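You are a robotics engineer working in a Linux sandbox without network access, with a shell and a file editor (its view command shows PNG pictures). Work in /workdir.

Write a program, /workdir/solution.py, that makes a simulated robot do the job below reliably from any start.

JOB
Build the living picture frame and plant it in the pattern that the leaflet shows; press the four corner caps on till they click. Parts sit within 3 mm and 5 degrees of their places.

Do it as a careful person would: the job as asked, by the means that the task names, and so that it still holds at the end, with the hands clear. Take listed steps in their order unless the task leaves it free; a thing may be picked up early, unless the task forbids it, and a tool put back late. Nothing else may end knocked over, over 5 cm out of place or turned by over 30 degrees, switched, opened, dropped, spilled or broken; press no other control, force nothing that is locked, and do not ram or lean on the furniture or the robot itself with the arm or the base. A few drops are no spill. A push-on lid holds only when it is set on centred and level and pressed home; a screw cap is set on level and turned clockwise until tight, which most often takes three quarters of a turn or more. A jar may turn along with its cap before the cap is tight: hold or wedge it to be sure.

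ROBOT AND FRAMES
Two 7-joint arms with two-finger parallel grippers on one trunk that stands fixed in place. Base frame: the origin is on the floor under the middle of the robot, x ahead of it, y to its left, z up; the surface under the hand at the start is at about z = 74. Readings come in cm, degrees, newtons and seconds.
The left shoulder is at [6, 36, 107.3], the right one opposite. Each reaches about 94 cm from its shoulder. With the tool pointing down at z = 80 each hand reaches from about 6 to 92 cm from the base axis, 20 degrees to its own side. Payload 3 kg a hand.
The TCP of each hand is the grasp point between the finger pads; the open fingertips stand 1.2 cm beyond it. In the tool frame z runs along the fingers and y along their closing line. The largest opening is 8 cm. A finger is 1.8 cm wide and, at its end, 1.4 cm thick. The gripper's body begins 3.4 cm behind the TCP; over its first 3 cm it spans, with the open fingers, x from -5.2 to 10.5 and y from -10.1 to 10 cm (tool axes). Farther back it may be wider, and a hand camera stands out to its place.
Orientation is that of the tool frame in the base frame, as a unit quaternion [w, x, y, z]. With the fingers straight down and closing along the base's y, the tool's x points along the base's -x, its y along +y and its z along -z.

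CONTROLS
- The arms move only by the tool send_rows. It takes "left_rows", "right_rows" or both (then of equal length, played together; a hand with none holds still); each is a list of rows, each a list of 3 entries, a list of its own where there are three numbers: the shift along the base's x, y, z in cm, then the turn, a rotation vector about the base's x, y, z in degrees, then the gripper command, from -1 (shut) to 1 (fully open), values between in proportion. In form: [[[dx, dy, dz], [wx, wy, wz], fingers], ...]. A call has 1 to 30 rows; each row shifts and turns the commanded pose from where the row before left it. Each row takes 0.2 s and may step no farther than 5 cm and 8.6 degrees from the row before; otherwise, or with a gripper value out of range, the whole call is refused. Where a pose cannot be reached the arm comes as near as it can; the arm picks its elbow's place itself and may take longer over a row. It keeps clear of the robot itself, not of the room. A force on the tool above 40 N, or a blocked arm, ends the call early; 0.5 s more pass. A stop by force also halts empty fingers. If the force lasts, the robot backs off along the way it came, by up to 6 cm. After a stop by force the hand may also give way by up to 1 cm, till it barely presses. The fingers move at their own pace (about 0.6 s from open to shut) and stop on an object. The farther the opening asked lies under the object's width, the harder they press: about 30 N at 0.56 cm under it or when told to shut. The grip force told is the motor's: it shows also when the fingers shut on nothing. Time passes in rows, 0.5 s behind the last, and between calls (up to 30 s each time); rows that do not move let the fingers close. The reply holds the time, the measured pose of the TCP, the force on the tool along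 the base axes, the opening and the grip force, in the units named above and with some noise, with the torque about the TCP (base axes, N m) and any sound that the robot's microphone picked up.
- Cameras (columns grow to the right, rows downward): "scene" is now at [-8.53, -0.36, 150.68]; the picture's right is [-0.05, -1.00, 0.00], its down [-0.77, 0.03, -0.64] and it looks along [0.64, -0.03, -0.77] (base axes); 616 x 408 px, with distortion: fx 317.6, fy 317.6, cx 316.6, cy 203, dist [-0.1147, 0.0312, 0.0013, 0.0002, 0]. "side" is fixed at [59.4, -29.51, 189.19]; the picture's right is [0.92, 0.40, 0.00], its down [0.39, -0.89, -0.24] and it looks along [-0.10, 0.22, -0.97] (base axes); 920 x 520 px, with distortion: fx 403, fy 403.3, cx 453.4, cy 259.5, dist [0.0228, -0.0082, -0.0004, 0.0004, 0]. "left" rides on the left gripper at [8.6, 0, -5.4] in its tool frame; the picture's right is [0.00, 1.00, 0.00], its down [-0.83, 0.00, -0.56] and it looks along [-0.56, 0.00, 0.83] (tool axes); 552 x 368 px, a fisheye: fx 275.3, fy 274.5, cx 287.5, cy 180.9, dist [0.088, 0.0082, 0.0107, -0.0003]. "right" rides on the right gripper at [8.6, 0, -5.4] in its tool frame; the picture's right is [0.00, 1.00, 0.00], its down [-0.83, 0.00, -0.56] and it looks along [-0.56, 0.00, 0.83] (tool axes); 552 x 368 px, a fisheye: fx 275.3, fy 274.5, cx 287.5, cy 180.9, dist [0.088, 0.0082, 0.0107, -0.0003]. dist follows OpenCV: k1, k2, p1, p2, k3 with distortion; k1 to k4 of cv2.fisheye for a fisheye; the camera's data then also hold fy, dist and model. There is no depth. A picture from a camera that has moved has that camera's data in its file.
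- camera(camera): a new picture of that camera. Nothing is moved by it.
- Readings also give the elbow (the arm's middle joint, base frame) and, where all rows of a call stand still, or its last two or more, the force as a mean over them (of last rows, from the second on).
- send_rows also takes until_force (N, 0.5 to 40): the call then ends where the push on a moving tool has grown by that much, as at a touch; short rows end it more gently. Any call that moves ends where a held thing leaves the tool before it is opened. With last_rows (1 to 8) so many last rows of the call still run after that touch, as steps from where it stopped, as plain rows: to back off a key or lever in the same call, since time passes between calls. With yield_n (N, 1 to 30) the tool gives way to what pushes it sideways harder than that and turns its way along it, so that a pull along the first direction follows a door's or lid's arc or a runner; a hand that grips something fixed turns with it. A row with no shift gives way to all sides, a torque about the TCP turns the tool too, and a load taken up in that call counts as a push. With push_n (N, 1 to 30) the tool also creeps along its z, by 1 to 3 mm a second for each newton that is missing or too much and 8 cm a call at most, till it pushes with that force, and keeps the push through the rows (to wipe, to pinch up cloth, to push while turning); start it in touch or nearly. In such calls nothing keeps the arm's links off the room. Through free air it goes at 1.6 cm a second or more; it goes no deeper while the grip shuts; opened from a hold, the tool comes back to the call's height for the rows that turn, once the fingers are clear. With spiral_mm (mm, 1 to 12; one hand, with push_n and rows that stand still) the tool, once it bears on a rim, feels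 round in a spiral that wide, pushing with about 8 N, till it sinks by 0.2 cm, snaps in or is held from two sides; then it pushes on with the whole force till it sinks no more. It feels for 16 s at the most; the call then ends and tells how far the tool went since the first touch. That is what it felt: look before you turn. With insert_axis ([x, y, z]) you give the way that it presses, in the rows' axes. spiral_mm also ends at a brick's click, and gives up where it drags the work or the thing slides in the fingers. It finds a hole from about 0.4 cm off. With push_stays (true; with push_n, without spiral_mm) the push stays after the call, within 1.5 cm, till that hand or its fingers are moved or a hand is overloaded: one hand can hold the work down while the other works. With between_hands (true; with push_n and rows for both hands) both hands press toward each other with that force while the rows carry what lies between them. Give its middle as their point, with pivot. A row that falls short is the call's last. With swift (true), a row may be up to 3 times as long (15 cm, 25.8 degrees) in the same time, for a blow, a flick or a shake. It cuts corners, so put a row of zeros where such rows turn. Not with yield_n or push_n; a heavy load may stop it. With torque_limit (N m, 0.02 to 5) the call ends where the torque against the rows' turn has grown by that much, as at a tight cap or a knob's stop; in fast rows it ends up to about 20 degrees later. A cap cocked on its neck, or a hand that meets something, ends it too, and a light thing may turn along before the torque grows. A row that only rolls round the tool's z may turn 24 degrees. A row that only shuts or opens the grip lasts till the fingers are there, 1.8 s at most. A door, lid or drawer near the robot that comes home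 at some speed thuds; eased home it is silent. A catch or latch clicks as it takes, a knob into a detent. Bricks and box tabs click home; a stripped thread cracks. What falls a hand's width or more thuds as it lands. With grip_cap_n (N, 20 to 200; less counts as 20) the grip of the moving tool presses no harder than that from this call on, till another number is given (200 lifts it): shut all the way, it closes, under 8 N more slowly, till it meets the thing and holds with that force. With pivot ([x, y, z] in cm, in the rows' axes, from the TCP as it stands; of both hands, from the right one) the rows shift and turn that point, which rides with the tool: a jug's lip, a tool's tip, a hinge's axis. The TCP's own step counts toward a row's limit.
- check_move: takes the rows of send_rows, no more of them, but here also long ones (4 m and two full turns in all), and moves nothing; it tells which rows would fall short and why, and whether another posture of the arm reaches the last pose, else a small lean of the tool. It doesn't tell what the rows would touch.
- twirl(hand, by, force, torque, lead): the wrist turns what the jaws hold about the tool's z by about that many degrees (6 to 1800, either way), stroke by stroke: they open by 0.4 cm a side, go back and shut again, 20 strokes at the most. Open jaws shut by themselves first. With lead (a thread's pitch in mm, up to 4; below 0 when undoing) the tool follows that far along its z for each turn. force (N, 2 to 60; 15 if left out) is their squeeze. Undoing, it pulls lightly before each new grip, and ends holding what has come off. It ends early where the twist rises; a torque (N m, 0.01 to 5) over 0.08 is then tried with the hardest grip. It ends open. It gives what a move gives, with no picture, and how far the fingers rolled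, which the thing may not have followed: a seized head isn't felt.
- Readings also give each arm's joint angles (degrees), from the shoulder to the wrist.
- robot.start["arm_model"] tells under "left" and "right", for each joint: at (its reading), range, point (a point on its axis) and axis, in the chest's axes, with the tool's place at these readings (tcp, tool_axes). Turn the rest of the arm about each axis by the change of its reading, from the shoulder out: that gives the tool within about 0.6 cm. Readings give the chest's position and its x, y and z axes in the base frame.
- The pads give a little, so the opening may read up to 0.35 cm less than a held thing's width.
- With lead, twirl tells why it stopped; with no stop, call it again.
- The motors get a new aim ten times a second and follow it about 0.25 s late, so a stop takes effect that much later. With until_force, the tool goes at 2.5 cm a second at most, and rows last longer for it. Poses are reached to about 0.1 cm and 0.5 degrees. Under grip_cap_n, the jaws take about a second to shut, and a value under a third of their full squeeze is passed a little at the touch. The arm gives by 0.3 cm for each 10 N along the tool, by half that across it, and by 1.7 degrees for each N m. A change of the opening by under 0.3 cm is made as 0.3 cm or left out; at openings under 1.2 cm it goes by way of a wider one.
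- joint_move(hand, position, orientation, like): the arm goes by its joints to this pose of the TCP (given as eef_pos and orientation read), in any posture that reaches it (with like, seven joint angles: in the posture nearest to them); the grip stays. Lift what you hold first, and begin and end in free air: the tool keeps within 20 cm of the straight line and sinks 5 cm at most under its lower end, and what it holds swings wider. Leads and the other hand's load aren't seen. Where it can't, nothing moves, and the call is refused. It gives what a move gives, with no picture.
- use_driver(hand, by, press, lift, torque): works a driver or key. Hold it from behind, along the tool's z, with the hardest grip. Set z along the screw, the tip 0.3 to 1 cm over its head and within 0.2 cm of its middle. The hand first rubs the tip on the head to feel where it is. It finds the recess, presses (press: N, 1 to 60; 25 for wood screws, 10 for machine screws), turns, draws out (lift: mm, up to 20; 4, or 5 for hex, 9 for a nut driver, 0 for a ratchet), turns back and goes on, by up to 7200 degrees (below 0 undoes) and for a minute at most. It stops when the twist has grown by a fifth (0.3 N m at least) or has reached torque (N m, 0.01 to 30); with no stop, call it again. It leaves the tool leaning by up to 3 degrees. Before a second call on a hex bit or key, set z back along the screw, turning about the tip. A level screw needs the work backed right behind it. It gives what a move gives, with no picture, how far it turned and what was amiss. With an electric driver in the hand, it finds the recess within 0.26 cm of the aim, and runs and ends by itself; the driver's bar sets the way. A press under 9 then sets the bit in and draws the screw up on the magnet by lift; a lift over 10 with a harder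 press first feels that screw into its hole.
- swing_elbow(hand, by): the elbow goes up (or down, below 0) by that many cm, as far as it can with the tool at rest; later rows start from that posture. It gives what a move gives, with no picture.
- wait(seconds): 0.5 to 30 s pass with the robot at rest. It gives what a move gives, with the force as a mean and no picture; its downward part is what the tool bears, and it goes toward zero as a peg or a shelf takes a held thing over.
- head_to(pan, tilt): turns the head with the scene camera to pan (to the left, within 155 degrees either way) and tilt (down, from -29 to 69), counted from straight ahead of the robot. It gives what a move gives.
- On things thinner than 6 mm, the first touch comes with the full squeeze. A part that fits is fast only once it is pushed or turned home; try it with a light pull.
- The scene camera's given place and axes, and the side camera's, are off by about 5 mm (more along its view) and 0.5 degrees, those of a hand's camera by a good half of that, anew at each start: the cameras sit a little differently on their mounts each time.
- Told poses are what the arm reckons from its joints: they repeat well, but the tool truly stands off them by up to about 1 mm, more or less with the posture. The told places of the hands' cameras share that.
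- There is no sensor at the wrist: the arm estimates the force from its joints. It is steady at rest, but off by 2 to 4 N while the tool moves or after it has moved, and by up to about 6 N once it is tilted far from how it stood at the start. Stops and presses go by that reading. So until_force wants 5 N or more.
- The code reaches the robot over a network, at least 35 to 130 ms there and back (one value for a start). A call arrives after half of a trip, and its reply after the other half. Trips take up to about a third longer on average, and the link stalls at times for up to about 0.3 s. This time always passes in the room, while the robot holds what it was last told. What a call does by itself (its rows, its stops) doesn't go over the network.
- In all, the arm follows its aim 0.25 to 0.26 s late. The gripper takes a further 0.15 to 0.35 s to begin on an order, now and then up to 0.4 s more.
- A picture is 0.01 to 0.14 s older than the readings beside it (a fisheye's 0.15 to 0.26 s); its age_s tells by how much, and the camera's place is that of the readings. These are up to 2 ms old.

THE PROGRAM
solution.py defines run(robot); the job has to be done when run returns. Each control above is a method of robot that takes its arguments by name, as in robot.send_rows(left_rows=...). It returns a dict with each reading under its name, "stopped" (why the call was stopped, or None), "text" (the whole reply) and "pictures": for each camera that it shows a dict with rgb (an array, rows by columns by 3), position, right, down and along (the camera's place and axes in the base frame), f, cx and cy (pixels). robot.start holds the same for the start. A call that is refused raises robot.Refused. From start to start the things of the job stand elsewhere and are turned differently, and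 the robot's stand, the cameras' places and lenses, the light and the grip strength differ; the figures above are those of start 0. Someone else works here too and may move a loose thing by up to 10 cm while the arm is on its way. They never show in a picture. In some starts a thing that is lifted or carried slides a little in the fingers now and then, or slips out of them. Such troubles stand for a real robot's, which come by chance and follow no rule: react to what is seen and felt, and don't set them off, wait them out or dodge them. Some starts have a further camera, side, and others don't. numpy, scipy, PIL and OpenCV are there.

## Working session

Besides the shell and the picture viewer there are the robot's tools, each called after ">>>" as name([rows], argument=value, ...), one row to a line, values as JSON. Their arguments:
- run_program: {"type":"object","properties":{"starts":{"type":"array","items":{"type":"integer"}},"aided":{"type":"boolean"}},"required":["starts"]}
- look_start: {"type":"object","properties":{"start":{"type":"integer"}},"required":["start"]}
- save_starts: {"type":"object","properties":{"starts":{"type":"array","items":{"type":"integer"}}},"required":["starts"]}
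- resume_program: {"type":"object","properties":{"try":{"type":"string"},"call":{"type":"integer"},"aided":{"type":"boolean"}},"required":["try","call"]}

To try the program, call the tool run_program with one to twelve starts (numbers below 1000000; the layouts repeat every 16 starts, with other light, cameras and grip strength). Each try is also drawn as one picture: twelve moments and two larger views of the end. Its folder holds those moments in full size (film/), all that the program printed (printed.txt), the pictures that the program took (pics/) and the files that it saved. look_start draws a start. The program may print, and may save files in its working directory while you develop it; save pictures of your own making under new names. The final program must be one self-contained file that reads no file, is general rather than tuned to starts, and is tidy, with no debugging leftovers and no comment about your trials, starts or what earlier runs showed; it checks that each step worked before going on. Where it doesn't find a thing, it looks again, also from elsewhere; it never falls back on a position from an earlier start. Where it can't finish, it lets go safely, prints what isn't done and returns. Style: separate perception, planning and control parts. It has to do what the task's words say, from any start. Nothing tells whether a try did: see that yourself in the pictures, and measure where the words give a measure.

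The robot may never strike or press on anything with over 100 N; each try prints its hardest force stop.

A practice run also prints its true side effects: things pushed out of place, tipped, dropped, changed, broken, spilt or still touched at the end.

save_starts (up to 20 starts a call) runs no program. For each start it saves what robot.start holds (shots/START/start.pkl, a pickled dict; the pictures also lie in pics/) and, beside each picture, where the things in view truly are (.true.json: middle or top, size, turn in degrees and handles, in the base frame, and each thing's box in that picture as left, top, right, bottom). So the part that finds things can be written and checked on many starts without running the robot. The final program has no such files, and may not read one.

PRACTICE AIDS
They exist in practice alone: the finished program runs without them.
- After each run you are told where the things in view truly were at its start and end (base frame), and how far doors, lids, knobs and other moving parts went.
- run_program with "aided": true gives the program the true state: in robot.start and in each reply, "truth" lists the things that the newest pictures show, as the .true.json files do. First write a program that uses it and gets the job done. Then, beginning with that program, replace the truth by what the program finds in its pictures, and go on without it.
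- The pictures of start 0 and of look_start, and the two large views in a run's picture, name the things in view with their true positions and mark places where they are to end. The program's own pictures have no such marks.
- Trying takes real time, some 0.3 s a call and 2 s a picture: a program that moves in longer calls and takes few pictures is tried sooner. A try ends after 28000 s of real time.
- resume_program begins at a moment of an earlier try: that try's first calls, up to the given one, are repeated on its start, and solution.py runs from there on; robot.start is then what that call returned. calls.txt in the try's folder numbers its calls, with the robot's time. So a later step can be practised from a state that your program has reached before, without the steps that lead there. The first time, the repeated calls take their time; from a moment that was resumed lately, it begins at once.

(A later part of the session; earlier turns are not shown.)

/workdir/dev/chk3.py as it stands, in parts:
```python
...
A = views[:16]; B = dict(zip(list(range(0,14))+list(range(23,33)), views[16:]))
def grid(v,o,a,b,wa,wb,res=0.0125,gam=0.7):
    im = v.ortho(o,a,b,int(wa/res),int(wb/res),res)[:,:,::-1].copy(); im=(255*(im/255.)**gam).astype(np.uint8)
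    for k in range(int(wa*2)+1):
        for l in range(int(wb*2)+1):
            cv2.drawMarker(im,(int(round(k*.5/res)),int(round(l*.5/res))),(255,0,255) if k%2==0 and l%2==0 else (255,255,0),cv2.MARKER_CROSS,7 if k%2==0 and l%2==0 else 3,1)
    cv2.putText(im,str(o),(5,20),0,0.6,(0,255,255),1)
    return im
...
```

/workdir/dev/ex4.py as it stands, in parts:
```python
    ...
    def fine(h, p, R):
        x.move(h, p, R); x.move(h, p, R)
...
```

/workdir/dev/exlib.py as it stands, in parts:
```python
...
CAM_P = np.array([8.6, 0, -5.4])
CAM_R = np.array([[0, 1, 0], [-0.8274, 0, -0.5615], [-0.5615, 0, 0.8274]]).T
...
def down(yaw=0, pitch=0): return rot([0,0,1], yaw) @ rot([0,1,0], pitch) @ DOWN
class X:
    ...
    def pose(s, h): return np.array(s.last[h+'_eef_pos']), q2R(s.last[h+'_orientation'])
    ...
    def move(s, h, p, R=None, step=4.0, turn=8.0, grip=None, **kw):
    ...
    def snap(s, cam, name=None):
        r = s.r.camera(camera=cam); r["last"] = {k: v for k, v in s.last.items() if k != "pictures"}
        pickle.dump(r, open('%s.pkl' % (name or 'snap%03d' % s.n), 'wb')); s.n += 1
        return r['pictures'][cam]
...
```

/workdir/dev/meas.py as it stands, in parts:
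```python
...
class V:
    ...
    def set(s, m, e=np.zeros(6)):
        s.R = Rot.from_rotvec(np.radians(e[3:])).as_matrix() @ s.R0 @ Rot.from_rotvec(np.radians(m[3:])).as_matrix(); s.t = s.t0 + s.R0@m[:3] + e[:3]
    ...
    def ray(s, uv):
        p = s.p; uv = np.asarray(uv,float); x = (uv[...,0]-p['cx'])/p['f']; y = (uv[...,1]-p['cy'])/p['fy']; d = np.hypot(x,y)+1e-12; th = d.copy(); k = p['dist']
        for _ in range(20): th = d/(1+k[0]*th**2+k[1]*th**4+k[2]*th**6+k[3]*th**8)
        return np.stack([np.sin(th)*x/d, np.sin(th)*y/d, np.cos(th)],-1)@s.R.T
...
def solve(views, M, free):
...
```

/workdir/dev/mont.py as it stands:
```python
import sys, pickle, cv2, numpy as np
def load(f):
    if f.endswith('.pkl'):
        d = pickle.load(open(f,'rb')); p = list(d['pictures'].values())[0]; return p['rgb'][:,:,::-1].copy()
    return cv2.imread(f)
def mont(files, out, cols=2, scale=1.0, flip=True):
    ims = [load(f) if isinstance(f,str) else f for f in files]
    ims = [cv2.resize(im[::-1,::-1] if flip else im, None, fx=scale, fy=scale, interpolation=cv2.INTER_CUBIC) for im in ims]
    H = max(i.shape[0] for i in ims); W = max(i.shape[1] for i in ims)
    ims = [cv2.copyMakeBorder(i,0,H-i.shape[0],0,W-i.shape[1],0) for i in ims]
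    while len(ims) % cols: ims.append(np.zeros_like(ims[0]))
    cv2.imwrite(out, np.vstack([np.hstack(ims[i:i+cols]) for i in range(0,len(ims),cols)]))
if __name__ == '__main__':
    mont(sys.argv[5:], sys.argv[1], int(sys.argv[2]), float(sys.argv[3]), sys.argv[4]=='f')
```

>>> run_program(starts=[0], aided=true)

```text
start 0: the program ran to its end; ended at 266 s after 201 calls; force stops 0; side effects: none; picture: runs/007_start0/film.png
truly, at the start (base frame, cm): long frame side middle [55.0, -24.0, 76.9], turned 0.0 degrees; short frame side middle [75.6, -44.7, 76.9], turned 178.0 degrees; long frame side middle [55.0, -29.5, 76.9], turned 0.0 degrees; short frame side middle [61.5, -40.2, 76.9], turned 0.0 degrees; long divider middle [41.5, -4.5, 76.8], turned -90.0 degrees; short divider middle [44.5, -36.0, 76.6], turned 0.0 degrees; short divider middle [44.5, -40.5, 76.6], turned 0.0 degrees; short divider middle [44.5, -45.0, 76.6], turned 0.0 degrees; purple echeveria plug middle [56.4, 15.6, 77.8], turned 93.0 degrees; blue echeveria plug middle [41.2, 38.5, 77.8], turned 105.0 degrees; golden sedum plug middle [65.8, 14.0, 77.9], turned 136.0 degrees; houseleek plug middle [46.5, 17.4, 77.8], turned -90.0 degrees; houseleek plug middle [48.9, 36.6, 77.8], turned 134.0 degrees; golden sedum plug middle [46.5, 26.2, 77.9], turned -90.0 degrees; blue echeveria plug middle [67.9, 25.2, 77.8], turned -173.0 degrees; purple echeveria plug middle [70.2, 35.8, 77.8], turned 38.0 degrees
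truly, at the end (base frame, cm): long frame side middle [55.1, -24.0, 76.9], turned 0.0 degrees; short frame side middle [57.0, -16.7, 78.1], turned -180.0 degrees; long frame side middle [50.6, -4.5, 78.1], turned 90.0 degrees; short frame side middle [57.0, 7.7, 78.1], turned 0.0 degrees; long divider middle [41.5, -4.5, 76.8], turned -90.0 degrees; short divider middle [57.0, 1.3, 77.8], turned 0.0 degrees; short divider middle [57.0, -2.5, 76.5], turned 0.0 degrees; short divider middle [57.1, -10.4, 77.8], turned 0.0 degrees; purple echeveria plug middle [54.1, -13.2, 79.0], turned 0.0 degrees; blue echeveria plug middle [41.2, 38.5, 77.8], turned 105.0 degrees; golden sedum plug middle [54.1, -7.4, 79.1], turned -180.0 degrees; houseleek plug middle [60.0, -13.2, 79.0], turned 180.0 degrees; houseleek plug middle [48.9, 36.6, 77.8], turned 134.0 degrees; golden sedum plug middle [59.9, -7.4, 79.1], turned -180.0 degrees; blue echeveria plug middle [67.9, 25.2, 77.8], turned -173.0 degrees; purple echeveria plug middle [70.2, 35.8, 77.8], turned 38.0 degrees
s asked; the commanded pose now lies on the row's line, as far along as the tool got"]
right grip 1.8 1.76 0.1
right grip 0 0.76 29.8
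picked [42.7, -40.52, 87.98] F [-0.6, -1.0, -1.5] w 0.76 29.8 None []
put 78.60 [55.19, -4.54, 78.65] F [-0.7, -0.8, 2.0] w 0.76 29.7 stopped in row 17 (right hand): the force on the tool changed by as much as was asked; the commanded pose now lies on the row's line, as far along as the tool got ["stopped in row 17 (right hand): the force on the tool changed by as much as was asked; the commanded pose now lies on the row's line, as far along as the tool got"]
right grip 1.8 1.76 0.0
right grip 0 0.76 30.3
picked [42.69, -45.0, 87.98] F [-0.9, 0.3, -0.7] w 0.76 29.7 None []
put 78.60 [55.27, -10.39, 78.62] F [-0.6, -0.7, 2.0] w 0.76 30.1 stopped in row 17 (right hand): the force on the tool changed by as much as was asked; the commanded pose now lies on the row's line, as far along as the tool got ["stopped in row 17 (right hand): the force on the tool changed by as much as was asked; the commanded pose now lies on the row's line, as far along as the tool got"]
right grip 1.8 1.76 0.1
left grip 0 4.48 17.6
picked [46.45, 17.35, 88.03] F [0.7, -2.0, -1.2] w 4.5 18.0 None []
put 80.70 [59.91, -13.24, 80.4] F [1.1, -1.4, 0.6] w 4.5 17.7 None []
left grip 5.0 5.0 0.0
left grip 0 4.5 17.6
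picked [46.45, 26.13, 88.0] F [0.6, 0.3, -1.5] w 4.5 18.0 None []
put 80.70 [59.87, -7.43, 80.45] F [1.2, -2.3, 0.6] w 4.5 17.3 None []
left grip 5.0 5.0 0.1
left grip 0 4.48 18.1
picked [56.34, 15.62, 88.05] F [1.5, -2.0, -1.2] w 4.48 18.2 None []
put 80.70 [54.12, -13.27, 81.32] F [1.6, -2.8, 1.4] w 4.48 18.4 stopped in row 11 (left hand): the force on the tool changed by as much as was asked; the commanded pose now lies on the row's line, as far along as the tool got ["stopped in row 11 (left hand): the force on the tool changed by as much as was asked; the commanded pose now lies on the row's line, as far along as the tool got"]
left grip 5.0 4.98 0.1
left grip 0 4.5 17.6
picked [65.78, 14.02, 88.1] F [1.5, -1.3, -0.6] w 4.5 17.5 None []
put 80.70 [54.14, -7.49, 80.73] F [2.5, -0.4, 1.8] w 4.5 17.9 stopped in row 12 (left hand): the force on the tool changed by as much as was asked; the commanded pose now lies on the row's line, as far along as the tool got ["stopped in row 12 (left hand): the force on the tool changed by as much as was asked; the commanded pose now lies on the row's line, as far along as the tool got"]
left grip 5.0 5.0 0.2
```

```bash
cd /workdir; cut -c1-220 runs/007_start0/printed.txt | grep -v '^right grip\|^left grip' | head -30
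```

```text
STOP stopped in row 6 (right hand): the held thing left the tool; the commanded pose is now the measured one
picked [55.0, -24.03, 88.02] F [0.2, 0.9, -0.1] w 0.0 23.8 stopped in row 6 (right hand): the held thing left the tool; the commanded pose is now the measured one ['heard: thud', 'stopped in row 6 (right hand): the held 
put 79.10 [63.49, -4.49, 78.88] F [-0.7, -1.3, 0.3] w 0.0 23.4 None []
picked [54.98, -29.44, 88.02] F [0.7, -0.2, -1.9] w 1.98 30.4 None []
put 79.10 [50.63, -4.44, 79.05] F [-0.7, -1.3, 2.9] w 1.98 29.6 None []
picked [61.49, -40.21, 88.03] F [-0.1, -0.8, -1.0] w 1.96 30.1 None []
put 79.10 [57.0, 7.72, 79.06] F [-0.6, -0.5, 2.2] w 1.96 30.1 stopped in row 13 (right hand): the force on the tool changed by as much as was asked; the commanded pose now lies on the row's line, as far along as the tool
picked [75.58, -44.7, 87.92] F [-0.4, 0.2, -1.1] w 1.96 30.1 None []
put 79.10 [56.95, -16.74, 79.09] F [-0.5, -0.9, 1.5] w 1.96 30.4 stopped in row 13 (right hand): the force on the tool changed by as much as was asked; the commanded pose now lies on the row's line, as far along as the t
picked [60.37, -48.48, 88.03] F [-0.5, -0.8, -1.4] w 1.66 30.1 None []
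put 81.50 [50.57, -16.63, 81.61] F [-0.4, -1.7, 1.9] w 1.66 29.4 stopped in row 7 (right hand): the force on the tool changed by as much as was asked; the commanded pose now lies on the row's line, as far along as the to
 press [50.58, -16.63, 81.6] F [-0.5, -1.6, 3.2] w 1.66 30.1 None []
 press [50.58, -16.63, 81.59] F [-1.4, -2.0, 5.7] w 1.66 30.0 None []
 press [50.59, -16.63, 81.58] F [-2.3, -2.5, 8.1] w 1.66 30.4 None []
 press [50.57, -16.68, 81.49] F [-2.8, -2.4, 8.0] w 1.66 30.4 None ['heard: snap']
 press [50.57, -16.68, 81.49] F [-3.5, -2.3, 11.2] w 1.66 29.6 None []
 press [50.58, -16.68, 81.49] F [-4.2, -2.7, 13.1] w 1.66 30.2 None []
 press [50.59, -16.67, 81.48] F [-5.0, -3.0, 15.8] w 1.66 29.6 None []
 press [50.61, -16.67, 81.44] F [-5.3, -2.9, 16.6] w 1.66 29.8 None []
right moved [ 50.6 -16.7  88.1] err [-0.03  0.03 -0.69] [-0.    0.46  0.  ] F [-1.1, -0.4, -0.7] w 2.96 pics [] t 105.5
STOP stopped in row 4 (right hand): the held thing left the tool; the commanded pose is now the measured one
right moved [41.5 -4.5 88. ] err [-0.02 -0.01 -3.68] [-0.24  0.08  0.  ] F [-0.1, -0.7, 0.5] w 0.0 pics [] t 114.3
picked [41.48, -4.51, 84.32] F [-0.1, -0.7, 0.5] w 0.0 23.5 stopped in row 4 (right hand): the held thing left the tool; the commanded pose is now the measured one ['stopped in row 4 (right hand): the held thing left the
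put 78.40 [56.95, -4.52, 78.08] F [-1.3, 0.7, 1.1] w 0.0 23.1 None []
picked [42.69, -36.01, 87.97] F [-1.2, -0.6, -0.7] w 0.76 29.7 None []
put 78.60 [55.27, 1.33, 78.64] F [-0.8, -0.7, 0.9] w 0.76 30.2 stopped in row 17 (right hand): the force on the tool changed by as much as was asked; the commanded pose now lies on the row's line, as far along as the too
picked [42.7, -40.52, 87.98] F [-0.6, -1.0, -1.5] w 0.76 29.8 None []
put 78.60 [55.19, -4.54, 78.65] F [-0.7, -0.8, 2.0] w 0.76 29.7 stopped in row 17 (right hand): the force on the tool changed by as much as was asked; the commanded pose now lies on the row's line, as far along as the to
picked [42.69, -45.0, 87.98] F [-0.9, 0.3, -0.7] w 0.76 29.7 None []
put 78.60 [55.27, -10.39, 78.62] F [-0.6, -0.7, 2.0] w 0.76 30.1 stopped in row 17 (right hand): the force on the tool changed by as much as was asked; the commanded pose now lies on the row's line, as far along as the t
```

```bash
cd /workdir; R=runs/007_start0; ls $R/*.pkl | wc -l; python3 dev/mont.py pics/a.png 3 1.0 f $R/snap0{00,02,03,04,05,08,09,11,12,13,15,16,22,23,28,29,30,31}.pkl
```

```text
32
```

View /workdir/pics/a.png

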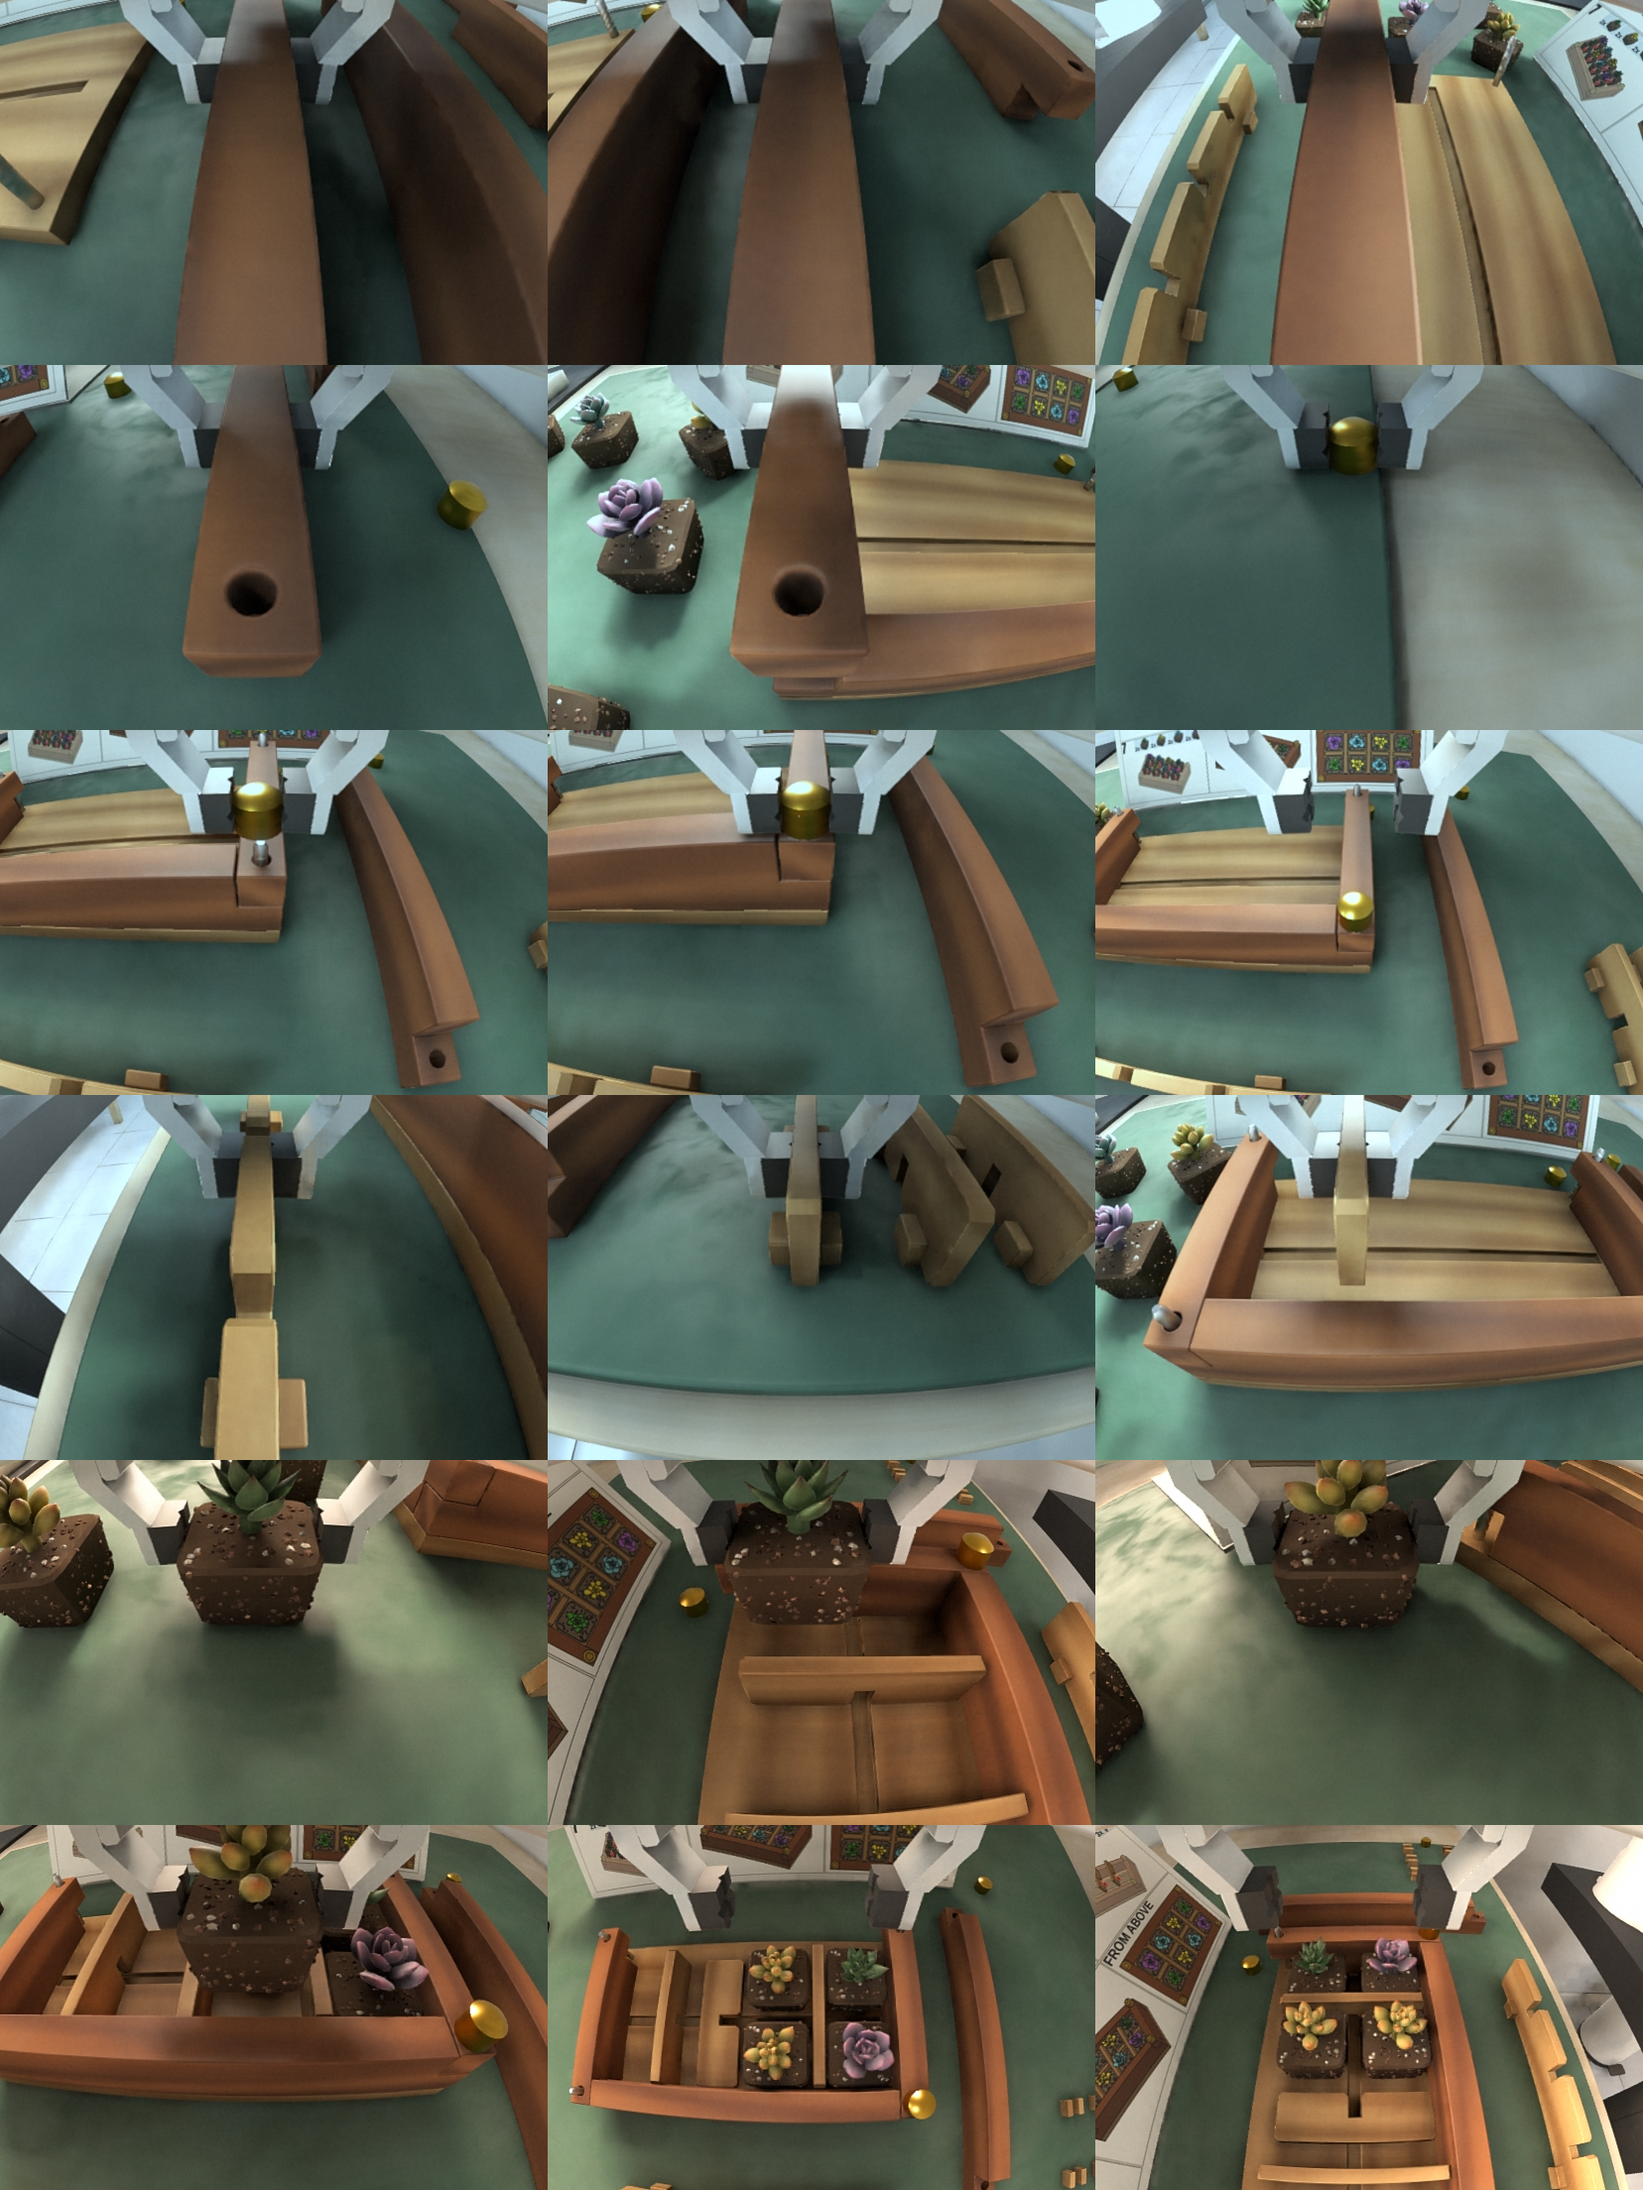

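View /workdir/runs/007_start0/film.png

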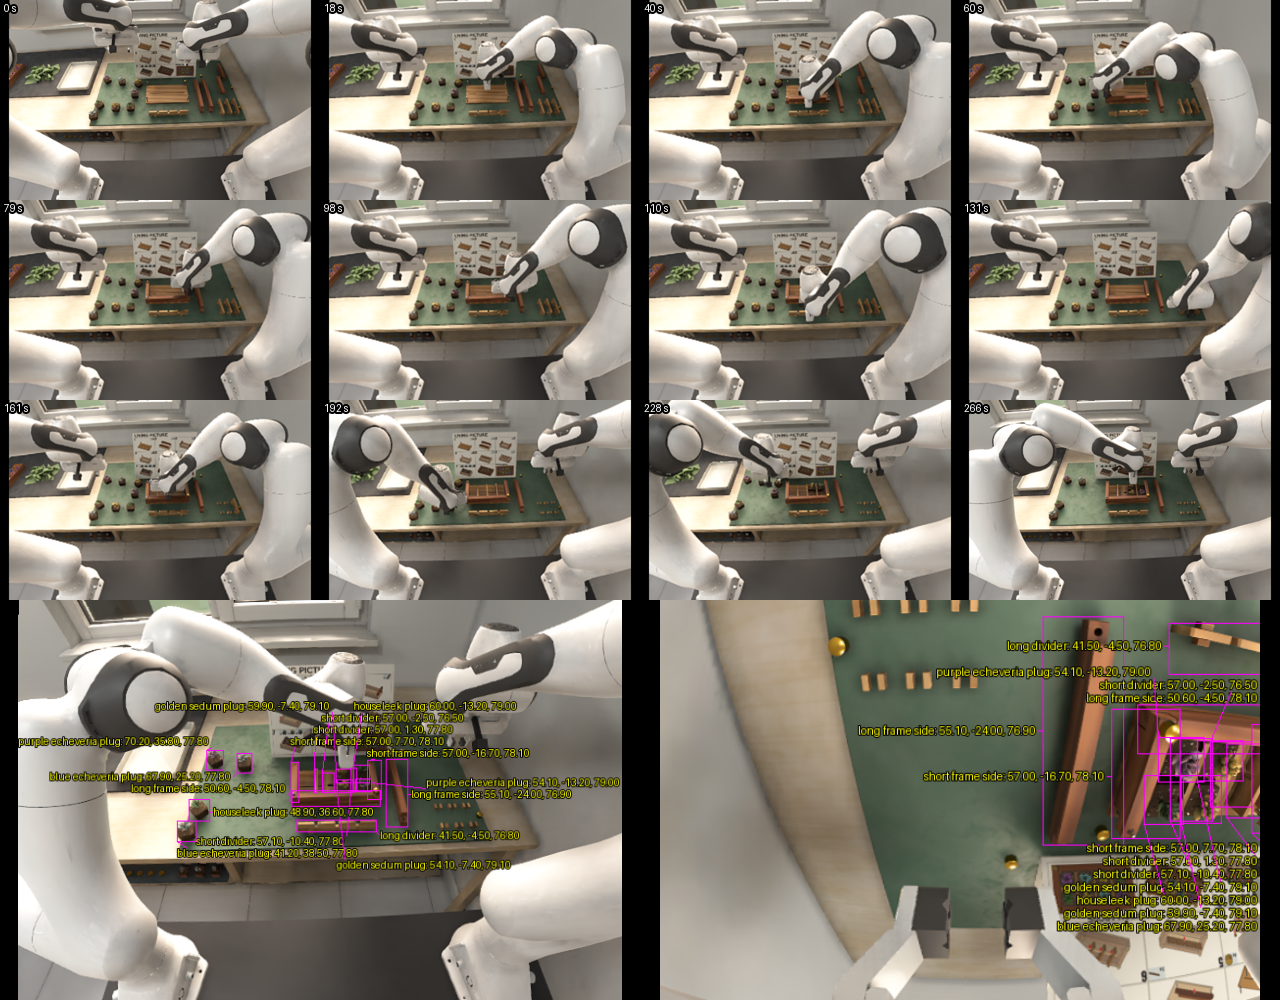

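```bash
cd /workdir
cat > dev/chk5.py <<'EOF'
from chk3 import *
import json
def pin(p, P):
    c=(P-p['position'])@np.array([p['right'],p['down'],p['along']]).T
    uv,_=cv2.projectPoints(c.reshape(-1,3),np.zeros(3),np.zeros(3),np.array([[p['f'],0,p['cx']],[0,p['fy'],p['cy']],[0,0,1]]),np.array(p['dist'],float)); return uv.reshape(P.shape[:-1]+(2,)).astype(np.float32)
ims=[]
for s in (0,5):
    d=pickle.load(open(f'shots/{s}/start.pkl','rb')); t=[q for q in json.load(open(f'shots/{s}/pics/000_scene.true.json'))['things'] if q['name']=='long divider'][0]['centre']
    b=np.array([t[0]+15.5,t[1]]); j,i=np.meshgrid(np.arange(850)*.2,np.arange(500)*.2)
    P=np.stack([b[0]+60-i,b[1]+85-j,i*0+74.0],-1); p=d['pictures']['side' if s==0 else 'scene']; uv=pin(p,P); im=cv2.remap(p['rgb'],uv[...,0],uv[...,1],cv2.INTER_CUBIC)[:,:,::-1].copy()
    for yy in range(-80,81,10):
        for xx in range(-30,61,10): cv2.drawMarker(im,(int((85-yy)*5),int((60-xx)*5)),(255,0,255),cv2.MARKER_CROSS,12 if xx==0 or yy==0 else 5)
    ims.append(im)
mont(ims,'pics/a.png',2,1.0,False)
EOF
python3 dev/chk5.py
```

```text
(no output)
```

View /workdir/pics/a.png

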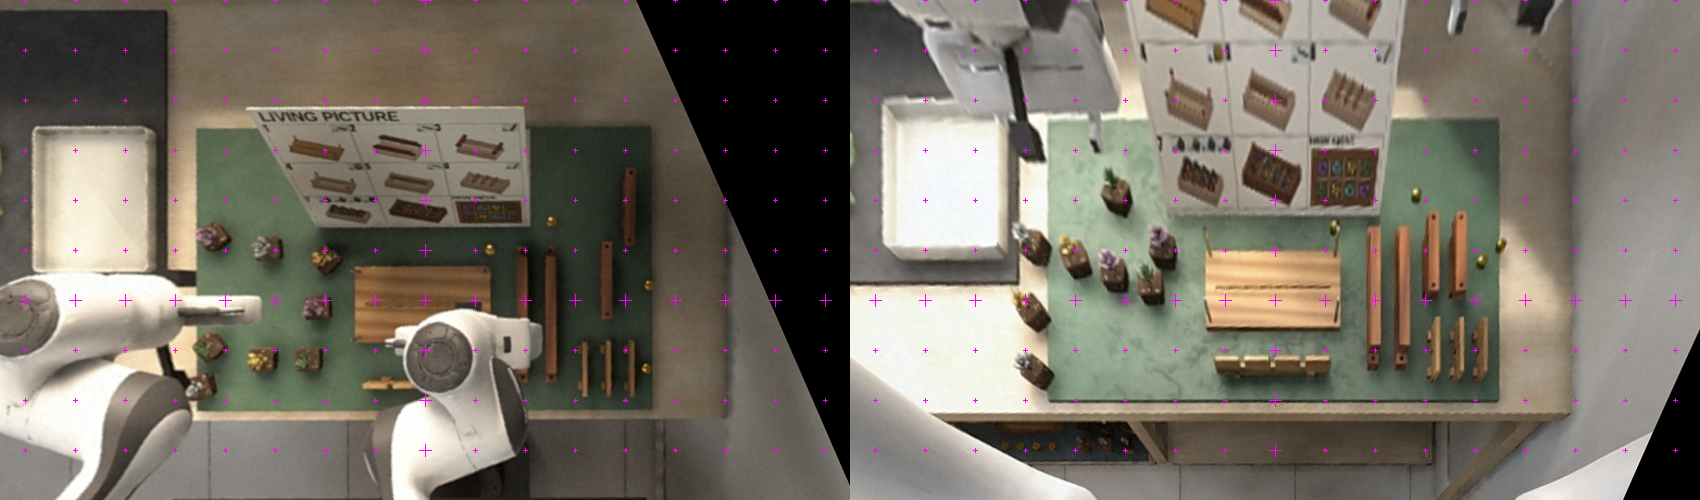

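```bash
cd /workdir; cat > dev/chk6.py <<'EOF'
from chk3 import *
def un(u,v): return [551-((u+.5)/1.5-.5), 367-((v+.5)/1.5-.5)]
def hit(v,uv,ax,val):
    r=v.ray(uv); return v.t+r*(val-v.t[ax])/r[ax]
print('floor/wall', hit(A[10],un(1420-828,435),2,0), hit(A[10],un(1640-828,512),2,0))
def tri(obs):
    Aa=np.zeros((3,3));b=np.zeros(3)
    for v,uv in obs:
        r=v.ray(uv); P=np.eye(3)-np.outer(r,r); Aa+=P; b+=P@v.t
    return np.linalg.solve(Aa,b)
Y=[0,-1,0];Z=[0,0,-1];Xm=[-1,0,0]
v14=V('runs/005_start0/snap014.pkl','tool'); v14.set(x[:6])
r=v14.ray(un(90,289)); print('leaflet TR', hit(v14,un(90,289),1,-25.5))
ims=[grid(B[13],[63.4,-48.5,78.9],Xm,Z,6,7.5), grid(A[15],[84,62,74.9],Y,Xm,24,30,.05), grid(B[12],[44.5,-44.5,74.9],Y,Xm,6,7.5)]
ims[2]=grid(A[9],[50.5,-36,75.7],Y,Xm,12,15,.025)
mont(ims,'pics/a.png',3,1.0,False)
EOF
python3 dev/chk6.py
cat > dev/ex5.py <<'EOF'
def run(robot):
    x = X(robot); T = robot.start['truth']
    ld = [t for t in T if t['name']=='long divider'][0]['centre']; B = np.array([ld[0]+15.5, ld[1], 76.1])
    ey = []
    def look(h, t, d, yaw, pitch, name):
        R = down(yaw, pitch); x.move(h, B + t - R @ CAM_R[:, 2]*d - R @ CAM_P, R)
        x.last = robot.wait(seconds=0.8); x.snap(h, name); ey.append(x.last['right_elbow'][1]-B[1])
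    x.move('left', B+[-8, 36, 26], down())
    for i, (yaw, pitch, d) in enumerate([(0,12,28),(-70,5,25),(0,-15,24),(70,5,25)]):
        look('right', [0,0,0], d, yaw, pitch, 'calR%d' % i)
    look('right', [17,-14,4], 22, 0, -10, 'leaflet')
    for i, (t, yaw, pitch) in enumerate([([8,-26,0],10,10),([-6,-30,0],0,20),([0,-40,0],15,0),([16,-38,0],0,0)]):
        look('right', t, 32, yaw, pitch, 'surR%d' % i)
    x.move('right', B+[-8, -36, 26], down())
    for i, (yaw, pitch, d) in enumerate([(0,12,28),(70,5,25),(0,-15,24),(-70,5,25)]):
        look('left', [0,0,0], d, yaw, pitch, 'calL%d' % i)
    for i, (t, yaw, pitch) in enumerate([([-6,28,0],0,20),([0,42,0],-15,0),([18,36,0],0,0)]):
        look('left', t, 32, yaw, pitch, 'surL%d' % i)
    print('elbow', np.round(ey[:10]))
EOF
cat dev/exlib.py dev/ex5.py > solution.py
```

```text
floor/wall [  8.816 -66.973   0.   ] [-56.449 -72.788   0.   ]
leaflet TR [ 86.845 -25.5   101.106]
```

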